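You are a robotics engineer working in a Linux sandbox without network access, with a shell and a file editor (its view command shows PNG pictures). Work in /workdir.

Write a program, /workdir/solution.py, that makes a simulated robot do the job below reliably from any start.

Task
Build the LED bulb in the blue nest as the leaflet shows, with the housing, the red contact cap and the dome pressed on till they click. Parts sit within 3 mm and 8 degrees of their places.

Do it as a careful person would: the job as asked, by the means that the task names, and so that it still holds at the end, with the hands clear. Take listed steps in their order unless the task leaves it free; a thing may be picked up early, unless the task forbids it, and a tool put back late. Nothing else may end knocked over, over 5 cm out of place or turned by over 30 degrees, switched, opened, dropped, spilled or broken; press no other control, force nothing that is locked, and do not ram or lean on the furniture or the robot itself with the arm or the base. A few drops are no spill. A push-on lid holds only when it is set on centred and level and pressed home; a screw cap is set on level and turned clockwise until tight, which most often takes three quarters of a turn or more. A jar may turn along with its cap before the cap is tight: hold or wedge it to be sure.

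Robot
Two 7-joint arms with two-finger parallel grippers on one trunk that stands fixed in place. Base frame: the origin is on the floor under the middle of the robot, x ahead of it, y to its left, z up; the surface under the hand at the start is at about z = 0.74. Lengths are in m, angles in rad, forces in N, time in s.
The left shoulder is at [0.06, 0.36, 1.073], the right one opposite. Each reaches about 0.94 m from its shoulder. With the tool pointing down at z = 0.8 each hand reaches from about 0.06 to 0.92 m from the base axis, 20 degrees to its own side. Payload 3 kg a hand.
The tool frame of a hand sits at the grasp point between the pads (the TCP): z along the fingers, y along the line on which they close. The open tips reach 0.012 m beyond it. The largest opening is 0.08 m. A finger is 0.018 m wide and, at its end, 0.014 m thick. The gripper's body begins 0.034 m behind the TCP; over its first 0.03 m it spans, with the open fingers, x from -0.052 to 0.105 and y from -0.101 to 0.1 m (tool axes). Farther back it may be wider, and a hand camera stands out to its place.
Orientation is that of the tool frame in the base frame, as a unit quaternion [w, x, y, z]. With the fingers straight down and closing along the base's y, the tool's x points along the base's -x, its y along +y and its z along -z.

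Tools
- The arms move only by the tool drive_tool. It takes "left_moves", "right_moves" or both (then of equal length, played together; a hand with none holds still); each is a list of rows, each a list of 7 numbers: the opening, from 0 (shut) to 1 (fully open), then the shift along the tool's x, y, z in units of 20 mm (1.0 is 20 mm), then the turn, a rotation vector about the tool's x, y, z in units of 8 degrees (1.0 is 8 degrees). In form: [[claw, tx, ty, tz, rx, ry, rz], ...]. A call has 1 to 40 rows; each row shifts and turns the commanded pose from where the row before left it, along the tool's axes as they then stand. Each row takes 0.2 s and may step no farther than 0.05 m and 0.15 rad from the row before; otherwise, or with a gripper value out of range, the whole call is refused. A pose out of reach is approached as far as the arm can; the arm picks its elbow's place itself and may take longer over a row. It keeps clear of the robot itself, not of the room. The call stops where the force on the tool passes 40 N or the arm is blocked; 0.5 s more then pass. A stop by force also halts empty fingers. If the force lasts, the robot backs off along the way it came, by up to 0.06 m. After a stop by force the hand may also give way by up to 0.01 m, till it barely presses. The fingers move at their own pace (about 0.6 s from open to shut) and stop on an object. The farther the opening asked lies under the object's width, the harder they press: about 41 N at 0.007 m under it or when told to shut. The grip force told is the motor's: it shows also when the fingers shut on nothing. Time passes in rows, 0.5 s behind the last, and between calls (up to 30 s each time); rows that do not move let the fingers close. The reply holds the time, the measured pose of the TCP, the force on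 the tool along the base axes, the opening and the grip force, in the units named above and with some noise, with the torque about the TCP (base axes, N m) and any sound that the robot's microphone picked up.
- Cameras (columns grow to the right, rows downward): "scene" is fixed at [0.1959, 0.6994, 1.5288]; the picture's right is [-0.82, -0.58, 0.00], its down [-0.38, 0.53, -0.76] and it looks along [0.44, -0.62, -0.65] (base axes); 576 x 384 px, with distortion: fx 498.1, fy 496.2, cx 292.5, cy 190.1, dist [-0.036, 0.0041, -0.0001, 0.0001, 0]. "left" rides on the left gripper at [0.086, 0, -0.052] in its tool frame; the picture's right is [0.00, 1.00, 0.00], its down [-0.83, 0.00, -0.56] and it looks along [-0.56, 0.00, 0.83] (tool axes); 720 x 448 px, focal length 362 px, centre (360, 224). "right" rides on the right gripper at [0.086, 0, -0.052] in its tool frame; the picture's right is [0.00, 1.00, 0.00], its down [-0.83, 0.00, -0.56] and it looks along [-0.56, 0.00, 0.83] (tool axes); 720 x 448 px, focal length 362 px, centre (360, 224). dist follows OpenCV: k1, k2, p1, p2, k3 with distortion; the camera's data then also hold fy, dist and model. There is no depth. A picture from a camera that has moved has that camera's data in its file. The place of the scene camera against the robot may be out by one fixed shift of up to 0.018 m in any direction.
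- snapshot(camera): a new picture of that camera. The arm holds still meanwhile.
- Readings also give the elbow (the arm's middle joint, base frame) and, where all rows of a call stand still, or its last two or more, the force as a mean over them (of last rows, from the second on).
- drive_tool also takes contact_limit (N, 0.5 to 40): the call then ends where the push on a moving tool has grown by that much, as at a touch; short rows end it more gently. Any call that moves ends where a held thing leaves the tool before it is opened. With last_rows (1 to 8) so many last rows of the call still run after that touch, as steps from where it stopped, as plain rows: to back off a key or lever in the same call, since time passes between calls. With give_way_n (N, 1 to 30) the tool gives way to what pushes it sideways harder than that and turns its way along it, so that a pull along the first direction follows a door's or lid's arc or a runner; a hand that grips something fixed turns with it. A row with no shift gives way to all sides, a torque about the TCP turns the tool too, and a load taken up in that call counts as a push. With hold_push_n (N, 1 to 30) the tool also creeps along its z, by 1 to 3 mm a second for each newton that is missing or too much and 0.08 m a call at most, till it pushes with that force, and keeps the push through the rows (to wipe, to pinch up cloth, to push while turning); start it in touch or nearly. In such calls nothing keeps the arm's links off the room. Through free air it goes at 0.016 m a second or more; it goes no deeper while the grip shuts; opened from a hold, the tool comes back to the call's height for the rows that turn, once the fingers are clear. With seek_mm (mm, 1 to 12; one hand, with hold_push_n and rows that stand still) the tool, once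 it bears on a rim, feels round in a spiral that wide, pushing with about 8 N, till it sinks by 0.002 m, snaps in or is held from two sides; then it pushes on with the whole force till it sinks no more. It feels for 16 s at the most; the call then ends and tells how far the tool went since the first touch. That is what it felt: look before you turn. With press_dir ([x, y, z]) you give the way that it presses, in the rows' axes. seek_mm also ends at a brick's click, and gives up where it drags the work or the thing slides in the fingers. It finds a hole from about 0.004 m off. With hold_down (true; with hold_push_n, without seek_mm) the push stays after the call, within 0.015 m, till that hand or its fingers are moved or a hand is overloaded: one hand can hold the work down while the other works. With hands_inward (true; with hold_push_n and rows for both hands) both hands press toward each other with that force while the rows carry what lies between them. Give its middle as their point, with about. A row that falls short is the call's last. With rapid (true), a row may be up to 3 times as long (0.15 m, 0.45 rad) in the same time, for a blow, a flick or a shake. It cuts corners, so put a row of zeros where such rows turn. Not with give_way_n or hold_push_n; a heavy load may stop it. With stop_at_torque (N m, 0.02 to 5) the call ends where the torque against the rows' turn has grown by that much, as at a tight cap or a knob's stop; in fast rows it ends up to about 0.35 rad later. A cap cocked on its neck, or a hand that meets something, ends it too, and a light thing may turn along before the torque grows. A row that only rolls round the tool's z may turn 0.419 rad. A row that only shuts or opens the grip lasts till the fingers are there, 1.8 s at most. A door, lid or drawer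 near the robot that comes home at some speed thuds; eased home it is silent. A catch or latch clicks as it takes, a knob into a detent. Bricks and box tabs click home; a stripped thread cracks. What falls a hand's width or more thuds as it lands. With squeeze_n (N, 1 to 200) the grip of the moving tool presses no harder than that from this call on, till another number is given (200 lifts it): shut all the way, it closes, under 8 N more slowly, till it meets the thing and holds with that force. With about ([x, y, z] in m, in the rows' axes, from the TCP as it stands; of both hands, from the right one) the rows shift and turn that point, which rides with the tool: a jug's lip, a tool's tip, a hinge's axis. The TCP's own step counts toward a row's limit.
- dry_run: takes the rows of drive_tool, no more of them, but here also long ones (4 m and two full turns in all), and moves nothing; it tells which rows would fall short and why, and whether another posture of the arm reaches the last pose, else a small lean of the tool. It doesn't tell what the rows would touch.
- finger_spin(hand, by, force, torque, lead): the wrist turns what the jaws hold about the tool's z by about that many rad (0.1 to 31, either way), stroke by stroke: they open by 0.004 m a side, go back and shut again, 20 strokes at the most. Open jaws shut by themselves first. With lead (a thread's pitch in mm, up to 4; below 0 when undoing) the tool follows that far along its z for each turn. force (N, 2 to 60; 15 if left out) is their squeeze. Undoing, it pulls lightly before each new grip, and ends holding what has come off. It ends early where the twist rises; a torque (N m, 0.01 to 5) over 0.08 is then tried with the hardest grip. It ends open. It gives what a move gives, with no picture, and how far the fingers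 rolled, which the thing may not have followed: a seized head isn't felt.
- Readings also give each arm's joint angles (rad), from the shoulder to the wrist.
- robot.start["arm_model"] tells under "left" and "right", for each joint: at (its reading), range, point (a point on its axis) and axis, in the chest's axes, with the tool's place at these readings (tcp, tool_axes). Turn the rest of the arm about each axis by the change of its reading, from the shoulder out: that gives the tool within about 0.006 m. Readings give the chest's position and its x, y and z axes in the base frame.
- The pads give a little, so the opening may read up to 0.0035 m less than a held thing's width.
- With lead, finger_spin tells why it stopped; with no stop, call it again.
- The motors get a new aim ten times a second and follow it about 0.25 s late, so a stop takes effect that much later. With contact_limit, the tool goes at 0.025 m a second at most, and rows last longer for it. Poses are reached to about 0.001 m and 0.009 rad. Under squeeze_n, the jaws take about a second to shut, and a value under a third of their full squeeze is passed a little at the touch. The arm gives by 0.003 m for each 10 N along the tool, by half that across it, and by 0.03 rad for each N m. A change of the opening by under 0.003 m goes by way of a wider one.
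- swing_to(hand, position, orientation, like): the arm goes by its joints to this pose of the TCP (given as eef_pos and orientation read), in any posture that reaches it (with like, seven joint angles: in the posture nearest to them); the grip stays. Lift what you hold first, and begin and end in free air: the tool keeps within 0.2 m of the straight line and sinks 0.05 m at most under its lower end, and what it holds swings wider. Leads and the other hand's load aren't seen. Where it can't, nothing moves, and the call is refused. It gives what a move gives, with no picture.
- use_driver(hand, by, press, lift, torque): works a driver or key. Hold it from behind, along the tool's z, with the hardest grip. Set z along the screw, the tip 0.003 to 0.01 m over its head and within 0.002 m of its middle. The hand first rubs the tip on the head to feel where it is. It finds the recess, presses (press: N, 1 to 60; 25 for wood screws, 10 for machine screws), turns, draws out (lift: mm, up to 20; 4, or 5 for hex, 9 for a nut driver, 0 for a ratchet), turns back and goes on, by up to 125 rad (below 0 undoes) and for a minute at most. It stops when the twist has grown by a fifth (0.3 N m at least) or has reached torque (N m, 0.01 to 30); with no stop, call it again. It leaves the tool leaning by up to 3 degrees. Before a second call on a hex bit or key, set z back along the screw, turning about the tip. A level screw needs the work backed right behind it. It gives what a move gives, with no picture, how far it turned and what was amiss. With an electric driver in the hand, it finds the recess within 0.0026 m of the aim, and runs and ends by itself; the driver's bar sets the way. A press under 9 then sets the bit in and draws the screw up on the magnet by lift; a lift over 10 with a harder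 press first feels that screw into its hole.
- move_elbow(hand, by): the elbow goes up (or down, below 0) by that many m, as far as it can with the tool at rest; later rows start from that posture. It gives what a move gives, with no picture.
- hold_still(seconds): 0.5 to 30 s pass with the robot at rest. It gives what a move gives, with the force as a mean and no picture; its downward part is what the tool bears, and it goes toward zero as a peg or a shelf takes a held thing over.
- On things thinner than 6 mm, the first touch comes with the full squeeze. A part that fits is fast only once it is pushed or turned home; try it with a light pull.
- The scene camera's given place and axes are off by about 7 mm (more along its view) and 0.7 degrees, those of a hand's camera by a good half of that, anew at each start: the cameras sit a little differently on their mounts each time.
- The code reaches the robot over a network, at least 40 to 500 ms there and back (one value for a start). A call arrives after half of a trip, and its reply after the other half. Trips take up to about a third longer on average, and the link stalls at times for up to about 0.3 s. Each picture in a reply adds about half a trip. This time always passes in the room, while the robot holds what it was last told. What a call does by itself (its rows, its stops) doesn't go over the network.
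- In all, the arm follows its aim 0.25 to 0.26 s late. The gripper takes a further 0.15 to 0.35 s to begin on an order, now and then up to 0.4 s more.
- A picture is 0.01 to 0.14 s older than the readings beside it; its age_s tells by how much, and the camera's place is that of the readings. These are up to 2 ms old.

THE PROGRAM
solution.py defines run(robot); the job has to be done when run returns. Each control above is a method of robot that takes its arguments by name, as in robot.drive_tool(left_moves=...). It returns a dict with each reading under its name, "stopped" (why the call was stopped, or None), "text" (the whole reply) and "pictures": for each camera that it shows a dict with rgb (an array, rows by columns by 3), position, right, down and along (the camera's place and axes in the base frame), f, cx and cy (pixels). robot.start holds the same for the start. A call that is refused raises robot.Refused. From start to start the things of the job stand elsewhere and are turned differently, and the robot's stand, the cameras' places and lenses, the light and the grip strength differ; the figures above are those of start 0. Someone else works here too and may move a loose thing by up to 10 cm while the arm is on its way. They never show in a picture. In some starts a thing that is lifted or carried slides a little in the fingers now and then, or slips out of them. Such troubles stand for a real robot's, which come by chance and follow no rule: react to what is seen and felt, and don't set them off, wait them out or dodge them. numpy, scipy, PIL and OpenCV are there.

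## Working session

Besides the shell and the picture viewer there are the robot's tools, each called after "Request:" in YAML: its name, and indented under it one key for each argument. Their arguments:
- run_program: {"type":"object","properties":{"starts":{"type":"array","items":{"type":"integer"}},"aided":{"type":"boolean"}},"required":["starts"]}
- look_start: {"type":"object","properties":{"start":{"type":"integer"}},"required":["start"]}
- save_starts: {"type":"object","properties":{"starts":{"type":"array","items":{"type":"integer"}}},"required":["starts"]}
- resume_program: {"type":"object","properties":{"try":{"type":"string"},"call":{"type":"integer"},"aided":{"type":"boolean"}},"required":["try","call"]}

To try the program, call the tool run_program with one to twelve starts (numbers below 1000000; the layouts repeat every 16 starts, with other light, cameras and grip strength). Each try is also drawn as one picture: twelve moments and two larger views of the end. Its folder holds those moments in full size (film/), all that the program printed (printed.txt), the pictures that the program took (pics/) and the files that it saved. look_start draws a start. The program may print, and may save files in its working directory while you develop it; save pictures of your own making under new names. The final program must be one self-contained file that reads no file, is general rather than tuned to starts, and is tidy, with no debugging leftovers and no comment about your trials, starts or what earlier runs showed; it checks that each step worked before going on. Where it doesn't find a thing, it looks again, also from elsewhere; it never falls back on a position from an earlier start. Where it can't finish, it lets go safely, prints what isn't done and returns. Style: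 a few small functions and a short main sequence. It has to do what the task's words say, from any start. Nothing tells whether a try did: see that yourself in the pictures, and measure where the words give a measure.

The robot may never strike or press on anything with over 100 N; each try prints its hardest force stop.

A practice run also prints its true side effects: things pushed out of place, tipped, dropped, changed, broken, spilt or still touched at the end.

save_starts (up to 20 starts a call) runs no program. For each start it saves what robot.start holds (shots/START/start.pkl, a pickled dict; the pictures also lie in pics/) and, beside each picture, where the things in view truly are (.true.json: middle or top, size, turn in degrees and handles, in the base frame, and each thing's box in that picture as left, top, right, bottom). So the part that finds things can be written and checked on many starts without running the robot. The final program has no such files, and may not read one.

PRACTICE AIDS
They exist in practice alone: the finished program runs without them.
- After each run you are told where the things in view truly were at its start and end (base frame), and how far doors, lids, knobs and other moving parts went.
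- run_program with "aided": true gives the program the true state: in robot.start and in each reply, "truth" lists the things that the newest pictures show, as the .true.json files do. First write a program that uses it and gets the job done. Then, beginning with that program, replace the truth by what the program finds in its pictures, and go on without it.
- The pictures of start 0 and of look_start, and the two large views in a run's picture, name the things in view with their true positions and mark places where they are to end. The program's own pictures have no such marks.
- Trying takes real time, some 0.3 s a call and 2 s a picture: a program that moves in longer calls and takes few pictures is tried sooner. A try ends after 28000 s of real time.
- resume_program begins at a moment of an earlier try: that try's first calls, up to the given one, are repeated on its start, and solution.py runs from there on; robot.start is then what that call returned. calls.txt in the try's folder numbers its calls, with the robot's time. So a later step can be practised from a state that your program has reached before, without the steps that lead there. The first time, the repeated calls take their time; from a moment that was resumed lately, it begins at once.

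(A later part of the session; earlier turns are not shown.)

```bash
cd /workdir && cat build.sh && wc -l src/*.py && cat src/a_base.py
```

```text
#!/bin/bash
cd /workdir
if [ "$1" = final ]; then cat src/[a-z]_*.py > solution.py; else cat src/[a-z]_*.py dev/log.py $@ > solution.py; fi
python -c "import solution" && wc -l solution.py
  571 src/a_base.py
  151 src/b_floor.py
  473 src/c_bench.py
 1195 total
"""Builds the LED bulb in the blue nest, in the leaflet's order.

The nest and all parts are bodies of revolution. They are located by fitting their outlines to the
edges in the hand cameras' pictures, after both cameras have been calibrated on the nest. Poses are
4 x 4 matrices; a part's frame has its origin at its foot and z along its axis.
"""
from collections import namedtuple
from functools import cached_property, lru_cache
from itertools import cycle, product

import cv2
import numpy as np
from numpy.linalg import inv, norm
from scipy.spatial.transform import Rotation

MM, DEG = 1e-3, np.pi / 180
UP = np.array([0.0, 0.0, 1.0])
TABLE = 0.7403
SHOULDER = np.array([0.06, 0.36, 1.073])


class Trouble(Exception):
    """An attempt did not work out."""


# ---------------------------------------------------------------------------------------- frames

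def shift(x=0.0, y=0.0, z=0.0):
    pose = np.eye(4)
    pose[:3, 3] = x, y, z
    return pose


def turn(x=0.0, y=0.0, z=0.0):
    pose = np.eye(4)
    pose[:3, :3] = Rotation.from_rotvec([x, y, z]).as_matrix()
    return pose


def apply(pose, points):
    return np.asarray(points) @ pose[:3, :3].T + pose[:3, 3]


def rotation_vector(start, end):
    """The turn from start to end, in start's axes."""
    return Rotation.from_matrix(start[:3, :3].T @ end[:3, :3]).as_rotvec()


def between(start, end, share):
    pose = start @ turn(*rotation_vector(start, end) * share)
    pose[:3, 3] += (end[:3, 3] - start[:3, 3]) * share
    return pose


def standing(point, axis=UP):
    """The frame at point whose z is axis and whose y is level."""
    return shift(*point) @ turn(z=np.arctan2(axis[1], axis[0])) @ turn(y=np.arccos(np.clip(axis[2], -1, 1)))


def tilt(pose):
    return np.arccos(np.clip(pose[2, 2], -1, 1))


def grid(*axes):
    return np.stack(np.meshgrid(*axes, indexing="ij"), -1).reshape(-1, len(axes))


DOWN = turn(y=np.pi)
CAMERA_MOUNT = shift(0.086, 0, -0.052) @ turn(y=-34 * DEG) @ turn(z=90 * DEG)


# ----------------------------------------------------------------------------------------- parts

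class Part:
    """A body of revolution; lengths are given in mm.

    profile: (radius, height) corners, counter-clockwise; a third entry marks a visible crease.
    seat: height of its foot over the table in the finished bulb.
    mouth: height of its foot over the table when it first meets the part it goes on.
    holds: the height at which the pads bear, how far the fingertips go past it and the width there; the best first.
    goes_on, lines_up_with: the parts on whose axes it is entered and brought home.
    """

    def __init__(self, name, profile, seat=0, mouth=0, holds=(), goes_on=None, lines_up_with=None,
                 clicks=False, tint=None):
        self.name, self.clicks, self.tint = name, clicks, tint
        self.goes_on, self.lines_up_with = goes_on, lines_up_with
        self.profile = np.array([corner[:2] for corner in profile]) * MM
        self.creases = np.array([len(corner) > 2 for corner in profile])
        self.seat, self.mouth, self.holds = seat * MM, mouth * MM, np.array(holds) * MM
        self.radius, self.height = self.profile.max(0)
        self.middle = UP * self.height / 2

    @cached_property
    def surface(self):
        """Points all over the part."""
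        ends = zip(self.profile, np.roll(self.profile, -1, 0))
        rings = np.vstack([np.linspace(a, b, 1 + int(norm(b - a) / 0.005), endpoint=False) for a, b in ends])
        return np.vstack([ring_points(r, z, circle(max(r, MM), 0.004)) for r, z in rings])


def circle(radius, spacing):
    """Angles that divide a circle into arcs about that long."""
    return np.linspace(0, 2 * np.pi, 2 * int(np.pi * radius / spacing + 1), endpoint=False)


def ring_points(r, z, angle):
    return np.stack(np.broadcast_arrays(r * np.cos(angle), r * np.sin(angle), z), -1)


C = "crease"
NEST = Part("nest", [(0, 10), (24, 10, C), (24, 30, C), (23, 31, C), (15, 31, C), (13.5, 29.5, C), (13.5, 21),
                     (5, 14), (0, 14)])
SHELL = Part("screw shell", [(0, 0), (4.5, 0), (4.9, 2.3), (12, 7.2), (13.1, 9.7), (13, 22.6), (13.1, 26, C),
                             (11.7, 26, C), (11.7, 9), (0, 9)],
             14, 24, [(22.5, 4, 26), (24.5, 2.5, 26), (14, 5, 26)], NEST, NEST)
HOUSING = Part("housing", [(0, 0), (10.4, 0), (11.5, 1.3), (11.5, 9), (13.5, 9), (14.4, 14.3), (17.2, 21.2),
                           (21.9, 27.6), (26.6, 34.2), (26.6, 42.2, C), (24.9, 42.2), (24.9, 47), (24.3, 48.2),
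                           (22.9, 48.2, C), (22.9, 42.2), (19, 42.2, C), (9.5, 18), (9.5, 2), (0, 2)],
               31, 40, [(38, 9, 53), (38, 4, 53), (4.5, 3.5, 23)], SHELL, NEST, clicks=True)
DRIVER = Part("driver", [(0, 0), (8, 0), (9.2, 1.5), (9.2, 22.4, C), (4.2, 22.4), (4.2, 66.2), (2.9, 68),
                         (0, 68)],
              33, 52, [(58, 9, 8.4), (58, 2.5, 8.4), (14, 4, 18.4)], HOUSING, HOUSING, tint="yellow")
SINK = Part("heat sink", [(8.8, 0, C), (21.1, 0, C), (22, 0.9, C), (22.1, 13, C), (7, 13, C), (7, 15.6), (5.8, 17),
                          (4.7, 17, C), (4.7, 6)],
            73, 101, [(8, 4, 44), (10.5, 3, 44), (11.5, 2.5, 44)], DRIVER, HOUSING)
BOARD = Part("diode board", [(7.3, 0, C), (21, 0), (21, 1.6, C), (10, 1.6, C), (10, 8.9, C), (7.3, 8.9, C)],
             86, 90, [(6, 3, 20), (7.5, 2.5, 20), (0.8, 6, 42)], SINK, SINK)
CAP = Part("contact cap", [(0, 7), (4.3, 7), (4.3, 1), (5.3, 0, C), (9, 0, C), (9, 10, C), (8, 11, C), (0, 11)],
           95, 101, [(6.5, 4, 18), (8, 2.5, 18), (2.5, 2, 18)], BOARD, BOARD, clicks=True, tint="red")
DOME = Part("dome", [(0, 39.5), (18, 32), (25.2, 14), (25.2, 0, C), (26.8, 0, C), (27.4, 7)]
            + [(27.6 * np.cos(a), 14.3 + 27.4 * np.sin(a)) for a in np.linspace(0, np.pi / 2, 9)],
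            73, 79, [(14.3, 12.5, 55), (14.3, 5, 55)], HOUSING, NEST, clicks=True)
STEPS = (SHELL, HOUSING, DRIVER, SINK, BOARD, CAP, DOME)


@lru_cache(None)
def section(part, stack):
    """Where the part, and the stack that it sits in, is solid: cells of 0.1 mm by height (+ 0.1 m) and radius."""
    solid = np.zeros((2400, 300), np.uint8)
    for other in {part, *stack}:
        corners = (other.profile + [0, other.seat - part.seat + 0.1]) * 1e4
        cv2.fillPoly(solid, [corners.round().astype(np.int32)], 1)
    return cv2.erode(solid, np.ones((3, 3), np.uint8), borderValue=1) > 0


@lru_cache(4096)
def outline_from(part, stack, distance, elevation, spacing):
    """Points and tangents of the creases and silhouettes that show from an eye in the part's x-z plane."""
    eye = np.array([distance * np.cos(elevation), 0, distance * np.sin(elevation) + part.height / 2])
    sides = np.roll(part.profile, -1, 0) - part.profile
    points, tangents = [], []
    for (r, z), crease, before, (dr, dz) in zip(part.profile, part.creases, np.roll(sides, 1, 0), sides):
        if r > MM:
            angle = circle(r, spacing)
            out, above = eye[0] * np.cos(angle) - r, eye[2] - z
            brow = (out * dz - above * dr) * (out * before[1] - above * before[0]) < 0
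            angle = angle[crease | (brow & (before[0] * dz > before[1] * dr))]
            points.append(ring_points(r, z, angle))
            tangents.append(ring_points(1, 0, angle + np.pi / 2))
        grazing = dz * r + dr * (eye[2] - z)
        if dz > 0 and abs(grazing) < dz * eye[0]:
            count = round(np.hypot(dr, dz) / spacing)
            along = (np.arange(count) + 0.5) / max(count, 1)
            for angle in np.arccos(grazing / (dz * eye[0])) * np.array([1, -1]):
                points.append(ring_points(r + along * dr, z + along * dz, angle))
                tangents.append(ring_points(dr + 0 * along, dz, angle) / np.hypot(dr, dz))
    points, tangents = np.vstack(points), np.vstack(tangents)
    sight = (eye - points) / norm(eye - points, axis=1)[:, None]
    rays = points[:, None] + sight[:, None] * np.arange(0.7 * MM, 0.07, 0.6 * MM)[:, None]
    rows = np.clip((rays[..., 2] + 0.1) * 1e4 + 0.5, 0, 2399).astype(int)
    columns = np.clip(np.hypot(rays[..., 0], rays[..., 1]) * 1e4 + 0.5, 0, 299).astype(int)
    shows = ~section(part, stack)[rows, columns].any(1)
    return points[shows], tangents[shows]


def outline(part, eye, stack=(), spacing=1.2 * MM):
    """The same for an eye anywhere in the part's frame; wide spacings take rounder viewpoints."""
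    x, y, z = eye - part.middle
    step = spacing / MM * 1.2 * DEG
    distance = 1.25 ** round(np.log(norm([x, y, z])) / np.log(1.25))
    elevation = round(np.arctan2(z, np.hypot(x, y)) / step) * step
    points, tangents = outline_from(part, stack, distance, elevation, spacing)
    heading = turn(z=np.arctan2(y, x))
    return apply(heading, points), apply(heading, tangents)


# ------------------------------------------------------------------------------------------ hand

def hand_boxes(opening, closing_to=None):
    """The hand as boxes in the tool frame: rows of x from, x to, |y| from, |y| to, z from, z to."""
    outer = opening / 2
    inner = outer if closing_to is None else closing_to / 2
    return np.array([(-0.009, 0.009, inner, outer + 0.014, -0.008, 0.012),            # fingertips
                     (-0.0105, 0.0105, inner + 0.007, outer + 0.020, -0.017, -0.008),  # fingers
                     (-0.0105, 0.0105, inner + 0.012, outer + 0.027, -0.036, -0.017),
                     (-0.026, 0.026, -1, 0.102, -0.10, -0.030),                        # body
                     (-0.054, 0.0, -1, 0.020, -0.10, -0.046),
                     (0.0, 0.120, -1, 0.020, -0.10, -0.040),                           # camera
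                     (-0.070, 0.070, -1, 0.100, -0.16, -0.100)])                       # wrist


@lru_cache(None)
def hand_points(opening):
    """Points all over the front and back of the hand's boxes."""
    half = np.vstack([grid(*(np.linspace(a, b, 2 + int((b - a) / 0.02)) for a, b in ((x0, x1), (max(y0, 0), y1))), z)
                      for x0, x1, y0, y1, *z in hand_boxes(opening)])
    return np.vstack([half, half * [1, -1, 1]])


def clearance(tool, points, boxes):
    """The least sideways room, up to 6 mm, between the points and the hand as it comes in along its z."""
    x, y, z = apply(inv(tool), points).T
    x0, x1, y0, y1, _, front = boxes.T[..., None]
    gaps = np.max([x0 - x, x - x1, y0 - abs(y), abs(y) - y1], axis=0)
    return gaps[z < front + 0.6 * MM].min(initial=6 * MM)


def sunk(part, held):
    """How far the fingertips are past the near end of a part that has this pose in the tool frame."""
    return 0.012 - apply(held, part.surface)[:, 2].min()


class Arm:
    """One arm with its gripper and camera.

    aim is the pose that would bring the tool to where it was last sent; load is the part in the
    fingers, held its pose in the tool frame and width its width between the pads.
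    """

    def __init__(self, robot, side):
        self.robot, self.side = robot, side
        self.sign = 1 if side == "left" else -1
        self.shoulder = SHOULDER * [1, self.sign, 1]
        self.parking = shift(0.47, 0.44 * self.sign, 1.05) @ turn(z=-45 * DEG * self.sign) @ turn(y=-10 * DEG) @ DOWN
        self.mount = CAMERA_MOUNT
        self.read(robot.start)
        self.aim, self.claw, self.clicked = self.pose, 1.0, False
        self.load = self.held = self.width = None

    def read(self, reply):
        w, x, y, z = reply[f"{self.side}_orientation"]
        self.pose = shift(*reply[f"{self.side}_eef_pos"]) @ turn(*Rotation.from_quat([x, y, z, w]).as_rotvec())
        self.opening, self.force = reply[f"{self.side}_grip_width"], np.array(reply[f"{self.side}_force"])

    def bearing(self, point):
        return np.arctan2(*(point - self.shoulder)[1::-1])

    def twist(self, tool):
        """How far the hand is turned from facing away from the shoulder; the wrist goes farther inward than outward."""
        yaw = np.arctan2(-tool[1, 0] - tool[0, 1], tool[1, 1] - tool[0, 0]) - self.bearing(tool[:3, 3])
        return (yaw + (180 + 45 * self.sign) * DEG) % (2 * np.pi) - (180 + 45 * self.sign) * DEG

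    def strain(self, tool):
        """How awkward a tool pose is for this arm: about 0 when easy, infinite when out of reach."""
        x, y, z = apply(inv(tool), self.shoulder)
        stretch, twist = np.hypot(np.hypot(x, y) - 0.088, z + 0.207), self.twist(tool)
        if stretch > 0.712 or not -195 * DEG < twist * self.sign < 110 * DEG:
            return np.inf
        return twist ** 2 + 100 * max(0, stretch - 0.67) + 20 * max(0, -self.sign * tool[1, 3])

    def coordinates(self, tool):
        """A tool pose as its place, its lean about x and y, and its heading within the wrist's range."""
        heading = self.bearing(tool[:3, 3]) + self.twist(tool)
        return np.r_[tool[:3, 3], rotation_vector(np.eye(4), tool @ DOWN @ turn(z=-heading))[:2], heading]

    def way(self, start, goal, step, sweep):
        """Poses from start to goal, at most step and sweep apart."""
        a, b = self.coordinates(start), self.coordinates(goal)
        count = int(max(norm(b[:3] - a[:3]) / step, (norm(b[3:5] - a[3:5]) + abs(b[5] - a[5])) / sweep)) + 1
        return [shift(*c[:3]) @ turn(*c[3:5]) @ turn(z=c[5]) @ DOWN for c in np.linspace(a, b, count + 1)]

    def rows(self, path, sweep=0.14):
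        """Rows for a path of (pose, longest step) legs."""
        poses = [self.aim]
        for goal, step in path:
            poses += self.way(poses[-1], goal, step, sweep)[1:]
        return [[self.claw, *((inv(a) @ b)[:3, 3] / 0.02).tolist(), *(rotation_vector(a, b) / (8 * DEG)).tolist()]
                for a, b in zip(poses, poses[1:])]

    def reaches(self, *poses):
        rows = self.rows([(pose, 0.2) for pose in poses], sweep=0.5)
        return "every row is in reach" in self.robot.dry_run(**{f"{self.side}_moves": rows[:40]})["text"]

    def drive(self, rows, **options):
        """Plays the rows; returns why they were stopped, if they were."""
        reply = self.robot.drive_tool(**{f"{self.side}_moves": rows}, **options)
        self.read(reply)
        self.aim = self.pose
        self.clicked |= any(line.startswith("heard") and ("snap" in line or "click" in line)
                            for line in reply["text"].splitlines())
        if self.load and self.opening < self.width - 0.005:
            part, self.load = self.load, None
            raise Trouble(f"the {part.name} has slipped out of the fingers")
        return reply["stopped"]

    def follow(self, *path, **options):
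        """Drives along the path; tells whether it got through without a stop."""
        rows, stopped = self.rows(path), None
        while rows and not stopped:
            rows, stopped = rows[40:], self.drive(rows[:40], **options)
        goal = path[-1][0]
        miss = max(norm((self.pose - goal)[:3, 3]), 0.15 * norm(rotation_vector(self.pose, goal)))
        if not stopped and miss < 0.006:
            self.aim = between(goal, self.pose, 0.5)
        return not stopped and miss < 0.013

    def seek(self):
        """Feels round on a rim for the place where the load sinks in."""
        self.drive([[self.claw, 0, 0, 0, 0, 0, 0]] * 2, hold_push_n=8, seek_mm=3, press_dir=(-self.pose[2, :3]).tolist())

    def steer(self, goal):
        """Feels its way to a pose close by, till the tool stands on it to within the joints' resolution."""
        for _ in range(3):
            if not self.follow((goal, 4 * MM), contact_limit=5) or norm((self.pose - goal)[:2, 3]) < 0.6 * MM:
                break

    def set_opening(self, width):
        self.claw = float(np.clip(width / 0.08, 0, 1))
        self.read(self.robot.drive_tool(**{f"{self.side}_moves": [[self.claw, 0, 0, 0, 0, 0, 0]]}))

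    def let_go(self, gap):
        """Opens by that much a side and backs off till the fingers are clear of the load."""
        depth, self.load = sunk(self.load, self.held), None
        self.set_opening(self.width + 2 * gap)
        self.follow((self.aim @ shift(z=-depth - 0.005), 0.005))

    def raise_elbow(self):
        self.read(self.robot.move_elbow(hand=self.side, by=0.1))
        self.aim = self.pose

    def rest(self):
        self.read(self.robot.hold_still(seconds=0.5))

    def look(self):
        self.rest()
        return View(self, self.robot.snapshot(camera=self.side)["pictures"][self.side])


# -------------------------------------------------------------------------------------- pictures

class View:
    """A hand camera's picture and where it was taken."""

    def __init__(self, arm, picture):
        self.arm, self.tool, self.opening = arm, arm.pose, arm.opening
        self.image = cv2.GaussianBlur(picture["rgb"].astype(np.float32), (0, 0), 0.7)
        self.focal, self.centre = picture["f"], np.array([picture["cx"], picture["cy"]]) - 0.5

    @property
    def camera(self):
        return self.tool @ self.arm.mount

    def project(self, points):
        """Pixels of points that are given in the camera's frame."""
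        return points[..., :2] / np.maximum(points[..., 2:], 0.01) * self.focal + self.centre

    def pixels(self, points):
        return self.project(apply(inv(self.camera), points))

    def cells(self, pixels):
        """Rows and columns of pixels; those outside the picture land on its rim."""
        return tuple(np.clip(pixels[..., 1 - i] + 0.5, 0, self.image.shape[i] - 1).astype(int) for i in (0, 1))

    def sample(self, layer, points):
        """A layer's values at these points, and whether the points are in sight."""
        cells = self.cells(self.pixels(points))
        return layer[cells], self.unblocked[cells]

    @cached_property
    def unblocked(self):
        """The pixels that lie off the picture's rim and well clear of the fingers."""
        free = np.zeros(self.image.shape[:2], np.uint8)
        free[3:-3, 3:-3] = 1
        for box in hand_boxes(self.opening)[:3] + np.array([-1, 1, -1, 1, -1, 1]) * 0.005:
            for side in (1, -1):
                corners = apply(inv(self.arm.mount), grid(box[:2], side * box[2:4], box[4:]))
                cv2.fillConvexPoly(free, cv2.convexHull(self.project(corners).astype(np.int32)), 0)
        return free > 0

    @cached_property
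    def colours(self):
        r, g, b = np.moveaxis(self.image, 2, 0)
        return {"mat": (r < 0.74 * g) & (b < g), "blue": (b > 1.15 * g) & (b > 1.25 * r + 3),
                "red": (r > 1.45 * g) & (g < 1.5 * b + 10), "yellow": (r > 0.85 * g) & (b < 0.6 * g)}

    @cached_property
    def evidence(self):
        """Per edge direction and pixel: above 0 near such an edge, below 0 elsewhere."""
        gx, gy = (cv2.Sobel(self.image, -1, *order) / 8 for order in ((1, 0), (0, 1)))
        tensor = (gx * gx - gy * gy + 2j * gx * gy).sum(2)
        size, angle = np.sqrt(abs(tensor)), np.angle(tensor) / 2
        v, u = np.indices(size.shape, np.float32)
        ahead, behind = (cv2.remap(size, u + s * np.cos(angle), v + s * np.sin(angle), cv2.INTER_LINEAR)
                         for s in (1, -1))
        edge = edge_weight(size) * (size >= np.maximum(ahead, behind))
        slack = 1.3 * MM * self.focal / (self.camera[2, 3] - TABLE)
        disc = cv2.getStructuringElement(cv2.MORPH_ELLIPSE, (2 * round(slack) + 1,) * 2)
        layers = []
        for direction in np.arange(8) * np.pi / 8:
            layer = (edge * np.clip(3 * np.cos(2 * (angle - direction)) - 1.6, 0, 1)).astype(np.float32)
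            layers.append((cv2.GaussianBlur(cv2.dilate(layer, disc), (0, 0), 0.6 * slack) - 0.3) * self.unblocked)
        return (np.array(layers) * 127).astype(np.int8)

    def votes(self, part, pose, shifts, stack):
        """The evidence for the part at this pose, after each of the shifts."""
        placed = inv(self.camera) @ pose
        points, _, normals = self.outline(part, placed, stack, 2.5 * MM)
        moved = apply(placed, points) + (shifts @ self.camera[:3, :3])[:, None]
        directions = np.round(np.arctan2(normals[:, 1], normals[:, 0]) * 8 / np.pi).astype(int) % 8
        return self.evidence[(directions, *self.cells(self.project(moved)))].sum(1)

    def outline(self, part, placed, stack=(), spacing=1.2 * MM):
        """Points of a part's outline that the fingers don't hide, with their pixels and the normals there.

        placed is the part's pose in the camera's frame.
        """
        points, tangents = outline(part, inv(placed)[:3, 3], stack, spacing)
        pixels = self.project(apply(placed, points))
        along = self.project(apply(placed, points + 1e-4 * tangents)) - pixels
        normals = along[:, ::-1] * [-1, 1] / (norm(along, axis=1)[:, None] + 1e-12)
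        keep = (pixels > 4).all(1) & (pixels < np.array(self.image.shape[1::-1]) - 5).all(1)
        keep &= ~self.behind_fingers(apply(self.arm.mount @ placed, points))
        return points[keep], pixels[keep], normals[keep]

    def behind_fingers(self, points):
        """For points in the tool frame."""
        eye = self.arm.mount[:3, 3]
        mirror = np.where(points[:, 1:2] < 0, [1, -1, 1], 1)
        boxes = hand_boxes(self.opening)[:3, None] + np.array([-1, 1, -1, 1, -1, 1]) * MM
        eye, sight = eye * mirror, (points - eye) * mirror + 1e-12
        low, high = (boxes[..., 0::2] - eye) / sight, (boxes[..., 1::2] - eye) / sight
        enter, leave = np.minimum(low, high).max(2), np.maximum(low, high).min(2)
        return ((enter < leave) & (enter < 1)).any(0)

    def nearest_edges(self, pixels, normals, reach):
        """How far along each normal an edge of that direction lies, and how clear it is (0 to 1)."""
        offsets = np.arange(-reach - 1, reach + 1.01, 0.25)
        line = pixels[:, None] + offsets[:, None] * normals[:, None]
        along = normals[:, None, ::-1] * [1, -1]
        strips = [cv2.remap(self.image, (line + side * along).astype(np.float32), None, cv2.INTER_CUBIC)
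                  for side in (-1, 0, 1)]
        middle = sum(strips) / 3
        across = norm(middle[:, 4:] - middle[:, :-4], axis=2)
        slant = norm(strips[2] - strips[0], axis=2)[:, 3:-3] / 2
        before, here, after = across[:, :-2], across[:, 1:-1], across[:, 2:]
        offsets = offsets[3:-3]
        peaks = (here >= before) & (here > after) & (slant < 0.5 * here)
        merit = peaks * np.sqrt(here) * np.exp(-(offsets / reach) ** 2)
        best = np.arange(len(pixels)), merit.argmax(1)
        bend = np.minimum(before[best] - 2 * here[best] + after[best], -1e-6)
        fine = np.clip((before[best] - after[best]) / bend / 8, -0.25, 0.25)
        return offsets[best[1]] + fine, edge_weight(here[best]) * peaks[best]


def edge_weight(contrast):
    return np.clip((contrast - 3) / 7, 0, 1)


# --------------------------------------------------------------------------------------- fitting

def least_squares(residuals, x, spread, scale, rounds=2):
    """Robust Gauss-Newton steps from x; spread tells how far from 0 each unknown may be expected."""
    for _ in range(rounds):
        error = residuals(x)
        slopes = np.array([(residuals(x + 1e-6 * unit) - error) / 1e-6 for unit in np.eye(len(x))])
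        weights = 1 / (1 + (error / scale) ** 2)
        prior = 4 / np.square(spread)
        x = x - np.linalg.solve(slopes * weights @ slopes.T + np.diag(prior), slopes @ (weights * error) + prior * x)
    return x


def fit_edges(part, views, placed, x, spread, reaches, stack=()):
    """Adjusts x till the part, at placed(x, view) in each camera's frame, lies on the pictures' edges.

    reaches tells, round by round, how far from the outline (in m) edges are looked for.
    """
    for reach in reaches:
        matches = []
        for view in views:
            pose = placed(x, view)
            points, pixels, normals = view.outline(part, pose, stack)
            if len(points):
                span = max(1.5, reach * view.focal / norm(pose[:3, 3]))
                offsets, weights = view.nearest_edges(pixels, normals, span)
                matches.append((view, points, normals, (pixels * normals).sum(1) + offsets, weights, span))
        if matches:
            scale = np.concatenate([np.full(len(m[1]), m[5] / 3) for m in matches])
            x = least_squares(lambda x: np.concatenate(
                [weights * ((view.project(apply(placed(x, view), points)) * normals).sum(1) - target)
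                 for view, points, normals, target, weights, _ in matches]), x, spread, scale)
    return x


def refine(part, pose, views, stack=(), spread=(0.02, 0.02, 0.02, 0.5, 0.5), restarts=3):
    """The pose near the given one that fits the pictures best; nudged restarts get it off neighbouring edges."""
    middle = shift(*part.middle)

    def moved(x):
        return pose @ middle @ shift(*x[:3]) @ turn(*x[3:]) @ inv(middle)

    def fit(x, reaches):
        x = fit_edges(part, views, lambda x, view: inv(view.camera) @ moved(x), x, spread, np.array(reaches) * MM, stack)
        return merit(part, moved(x), views, stack) - np.sum((x / spread) ** 2), x

    best, x = fit(np.zeros(5), (2.5, 2, 1.4, 0.9, 0.5))
    for _ in range(restarts):
        nudges = np.vstack([np.eye(5)[:3], -np.eye(5)[:3]]) * 1.8 * MM
        score, other = max((fit(x + nudge, (1.5, 1.2, 0.8, 0.5)) for nudge in nudges), key=lambda entry: entry[0])
        if score < best + 2:
            break
        best, x = score, other
    return moved(x)


def support(part, pose, views, stack=()):
    """For each point of the part's outlines in these views: how well an edge bears it out (0 to 1)."""
    borne = [np.zeros(0)]
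    for view in views:
        points, pixels, normals = view.outline(part, inv(view.camera) @ pose, stack)
        if len(points):
            offsets, weights = view.nearest_edges(pixels, normals, 1.5)
            borne.append(weights * np.exp(-(offsets / 1.2) ** 4))
    return np.concatenate(borne)


def merit(part, pose, views, stack=()):
    return (support(part, pose, views, stack) - 0.45).sum()


def match(part, pose, views, stack=()):
    """The share of the outline that the pictures bear out."""
    borne = support(part, pose, views, stack)
    return borne.sum() / max(len(borne), 30)


def likeness(part, pose, views):
    """The match, marked down if the part's colour is missing."""
    if part.tint:
        shown, seen = np.hstack([view.sample(view.colours[part.tint], apply(pose, part.surface)) for view in views])
        if (shown & seen).sum() < 0.15 * seen.sum():
            return match(part, pose, views) - 0.3
    return match(part, pose, views)


def search(part, views, spots, axes, stack=()):
    """The best pose of the part that has one of these axes, and its lowest point level with one of these spots."""
    _, tiles = np.unique(np.floor(spots[:, :2] / 0.045), axis=0, return_inverse=True)
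    found = []
    for tile in range(tiles.max() + 1):
        near = spots[tiles == tile]
        middle = near.mean(0)
        seeing = [view for view in views if view.sample(view.unblocked, near)[1].any()]
        for axis in axes:
            pose = shift(*middle) @ resting(part, axis)
            votes = sum((view.votes(part, pose, near - middle, stack) for view in seeing), np.zeros(len(near)))
            found.append((votes.max(), shift(*near[votes.argmax()] - middle) @ pose))
    poses = [refine(part, pose, views, stack, restarts=0) for _, pose in sorted(found, key=lambda entry: -entry[0])[:8]]
    return refine(part, max(poses, key=lambda pose: merit(part, pose, views, stack)), views, stack)


def resting(part, axis):
    """The pose with this axis that has the part's middle over the origin and its lowest point at height 0."""
    pose = standing([0, 0, 0], axis) @ shift(*-part.middle)
    return shift(z=-apply(pose, part.surface)[:, 2].min()) @ pose


def directions(step):
    """Unit vectors all round, about step apart."""
    return np.vstack([ring_points(np.sin(lean), np.cos(lean), circle(np.sin(lean), step))
                      for lean in np.arange(0, np.pi + 0.01, step)])
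```

```bash
cd /workdir && cat src/b_floor.py
```

```text
# ----------------------------------------------------------------------------- map of the table

CELL = 0.003
MAP_X, MAP_Y = np.arange(0.28, 1.16, CELL), np.arange(-0.70, 0.80, CELL)
CELLS = grid(MAP_X, MAP_Y)
BLOCKS = ((0.070, 0.100, 0.010), (0.070, 0.270, 0.010), (0.064, 0.210, 0.019))
SURVEY = ((0.46, 0.36), (0.68, 0.38), (0.66, 0.15), (0.46, 0.12))
CLOSE_UPS = ((-80, 0, 0.02, 0), (0, 15, -0.04, -0.08), (0, 15, -0.04, 0.08), (80, 0, 0.02, 0))


def cells_under(points):
    return tuple(np.clip((points[:, i] - axis[0]) / CELL + 0.5, 0, len(axis) - 1).astype(int)
                 for i, axis in enumerate((MAP_X, MAP_Y)))


def colour_map(views, colour, height):
    """For each cell at that height over the table, the share of the views that show the colour there."""
    points = np.c_[CELLS, np.full(len(CELLS), TABLE + height)]
    shown, seen = np.array([view.sample(view.colours[colour], points) for view in views]).swapaxes(0, 1)
    share = np.where(seen.any(0), (shown & seen).sum(0) / np.maximum(seen.sum(0), 1), np.nan)
    return share.reshape(len(MAP_X), len(MAP_Y)).astype(np.float32)


def find_block(layer, depth, width, yaws, band=0.012):
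    """The pose on the table of the rectangle with the most of the layer in it and the least around it."""
    half = int(np.hypot(depth, width) / 2 / CELL) + 6
    near = grid(*[np.arange(-half, half + 1) * CELL] * 2, [0])
    best = -np.inf, None
    for yaw in yaws:
        beyond = (abs(apply(turn(z=-yaw), near)[:, :2]) - [depth / 2, width / 2]).max(1)
        inside, around = np.clip(0.5 - beyond / CELL, 0, 1), np.clip(0.5 + (band - beyond) / CELL, 0, 1)
        kernel = inside / inside.sum() - (around - inside) / (around - inside).sum()
        score = cv2.filter2D(layer, -1, kernel.reshape(2 * half + 1, -1), borderType=cv2.BORDER_CONSTANT)
        if score.max() > best[0]:
            best = score.max(), shift(*CELLS[score.argmax()], TABLE) @ turn(z=yaw)
    return best


def find_nest(views):
    """The nest's rough pose: the blue block that both arms can reach."""
    reachable = np.hypot(CELLS[:, 0], abs(CELLS[:, 1]) + SHOULDER[1]) < 1.05
    blue = np.nan_to_num(colour_map(views, "blue", 0.02)) * reachable.reshape(len(MAP_X), -1)
    score, nest = find_block(blue, 0.043, 0.043, [0])
    if score < 0.3:
        raise Trouble("the nest is not in sight")
    return nest


def calibrate(arm, views, nest):
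    """Fits the camera's mount and the nest's place to views of the nest; returns the nest's pose."""
    def placed(x, view):
        return inv(view.tool @ CAMERA_MOUNT @ shift(*x[:3]) @ turn(*x[3:6])) @ shift(*x[6:]) @ nest

    near, middle, seen = np.arange(-0.021, 0.022, 0.002), UP * 0.025, {}
    for view in views:
        if view.sample(view.unblocked, apply(nest, NEST.surface))[1].mean() > 0.5:
            pose = search(NEST, [view], apply(nest, grid(near, near, [-0.008, -0.004, 0, 0.004, 0.008])), [UP])
            if match(NEST, pose, [view]) > 0.6:
                seen[view] = view.pixels(apply(pose, middle))
    spread = np.array([0.005] * 3 + [0.008] * 3 + [0.02, 0.02, 0.0005])
    if not all(view in seen for view in views[-len(CLOSE_UPS):]):
        raise Trouble("the nest is not clearly in sight")
    x = least_squares(lambda x: np.concatenate([view.project(apply(placed(x, view), middle)) - pixel
                                                for view, pixel in seen.items()]), np.zeros(9), spread, 4, rounds=5)
    x = fit_edges(NEST, seen, placed, x, spread, np.array([2, 1.5, 1, 0.7, 0.5, 0.5]) * MM)
    arm.mount = CAMERA_MOUNT @ shift(*x[:3]) @ turn(*x[3:6])
    return shift(*x[6:]) @ nest


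def viewing(point, yaw, pitch, distance):
    """The tool pose whose camera faces the point; pitch leans the view towards the horizontal."""
    return shift(*point) @ turn(z=yaw) @ turn(y=-pitch) @ DOWN @ shift(-0.086, 0, 0.052) @ shift(
        *-distance * CAMERA_MOUNT[:3, 2])


def grow(cells, by):
    return cv2.dilate(cells.astype(np.uint8), np.ones((2 * round(by / CELL) + 1,) * 2, np.uint8)) > 0


def covered_cells(views):
    """The cells of the mat that small or flat things cover, and those that bulky things cover."""
    mat = colour_map(views, "mat", 0) > 0.4
    _, patches, sizes, _ = cv2.connectedComponentsWithStats((~grow(~mat, 0.009)).astype(np.uint8))
    hull = cv2.convexHull(cv2.findNonZero(np.uint8(patches == 1 + sizes[1:, cv2.CC_STAT_AREA].argmax())))
    covered = np.maximum.accumulate(cv2.fillConvexPoly(np.zeros(mat.shape, np.uint8), hull, 1) > 0) & ~mat
    bulky = grow(~grow(~covered, 0.051), 0.054)
    return covered & ~bulky, bulky


def bulky_points(views, bulky):
    """Points on top of the bulky things: cards lean back from their front edge, the blue crate has upright walls."""
    behind = np.zeros(bulky.shape)
    for row in range(1, len(behind)):
        behind[row] = (behind[row - 1] + CELL) * bulky[row]
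    heights = np.clip(0.015 + 1.9 * behind, 0.11 * grow(colour_map(views, "blue", 0.04) > 0.5, 0.02), 0.28)
    return np.c_[CELLS, TABLE + heights.ravel()][(bulky & (np.indices(bulky.shape) % 3 == 0).all(0)).ravel()]


def block_heights(views, nest, covered):
    """The height over the table, cell by cell, of the nest's plate and the two parts holders."""
    heights = np.zeros(covered.shape)
    near_nest = norm(CELLS - nest[:2, 3], axis=1).reshape(covered.shape) < 0.075
    for (depth, width, height), where in zip(BLOCKS, (near_nest, True, True)):
        layer = np.nan_to_num(1 - colour_map(views, "mat", height)) * (grow(covered, 0.021) & (heights == 0) & where)
        score, pose = find_block(layer, depth, width, np.arange(-90, 90, 3) * DEG)
        offsets = abs((CELLS - pose[:2, 3]) @ pose[:2, :2]) - [depth / 2, width / 2]
        heights[(offsets < MM).all(1).reshape(covered.shape) & (score > 0.4)] = height
    return heights.ravel()


def winners(candidates, least):
    """Of (score, part, pose) candidates, the best for each part and place."""
    found = {}
    for score, part, pose in sorted(candidates, key=lambda entry: -entry[0]):
        gaps = [norm(apply(pose, part.middle) - apply(found[other], other.middle)) for other in found]
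        if score > least and part not in found and min(gaps, default=1) > 0.018:
            found[part] = pose
    return found


def likely_places(covered, heights, nest):
    """Pairs of axes and spots at which to look for a part: first standing, then lying, at last on top of the nest."""
    free = grow(covered, CELL).ravel() & (norm(abs(CELLS) - SHOULDER[:2], axis=1) < 0.92)
    free &= norm(CELLS - nest[:2, 3], axis=1) > NEST.radius
    mat, blocks = (np.c_[CELLS, TABLE + heights][free & where] for where in (heights == 0, heights > 0))
    near = np.arange(-0.021, 0.022, CELL)
    return (([UP, -UP], mat), ([UP], np.vstack([blocks, blocks + 0.005 * UP])),
            (directions(18 * DEG), mat), (directions(22.5 * DEG), blocks),
            (directions(22.5 * DEG), apply(nest, grid(near, near, np.arange(0.02, 0.105, 0.004)))))


def find_parts(parts, views, places, known, doubted):
    """The poses of these parts: where they were known to be, or else at one of the places.

    doubted lists pairs of a part and a pose at which a close look did not find it.
    """
    def rated(part, pose):
        doubts = sum(other is part and norm((pose - wrong)[:2, 3]) < 0.02 for other, wrong in doubted)
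        return likeness(part, pose, views) - 0.08 * doubts, part, pose

    candidates = [rated(part, refine(part, pose, views, restarts=0)) for part, pose in known.items()]
    for axes, spots in places:
        for part in parts:
            sure = winners(candidates, 0.7)
            for other, pose in sure.items():
                spots = spots[norm((spots - apply(pose, other.middle))[:, :2], axis=1) > other.radius + CELL]
            if part not in sure and len(spots):
                candidates.append(rated(part, search(part, views, spots, axes)))
    return winners(candidates, 0.55)
```

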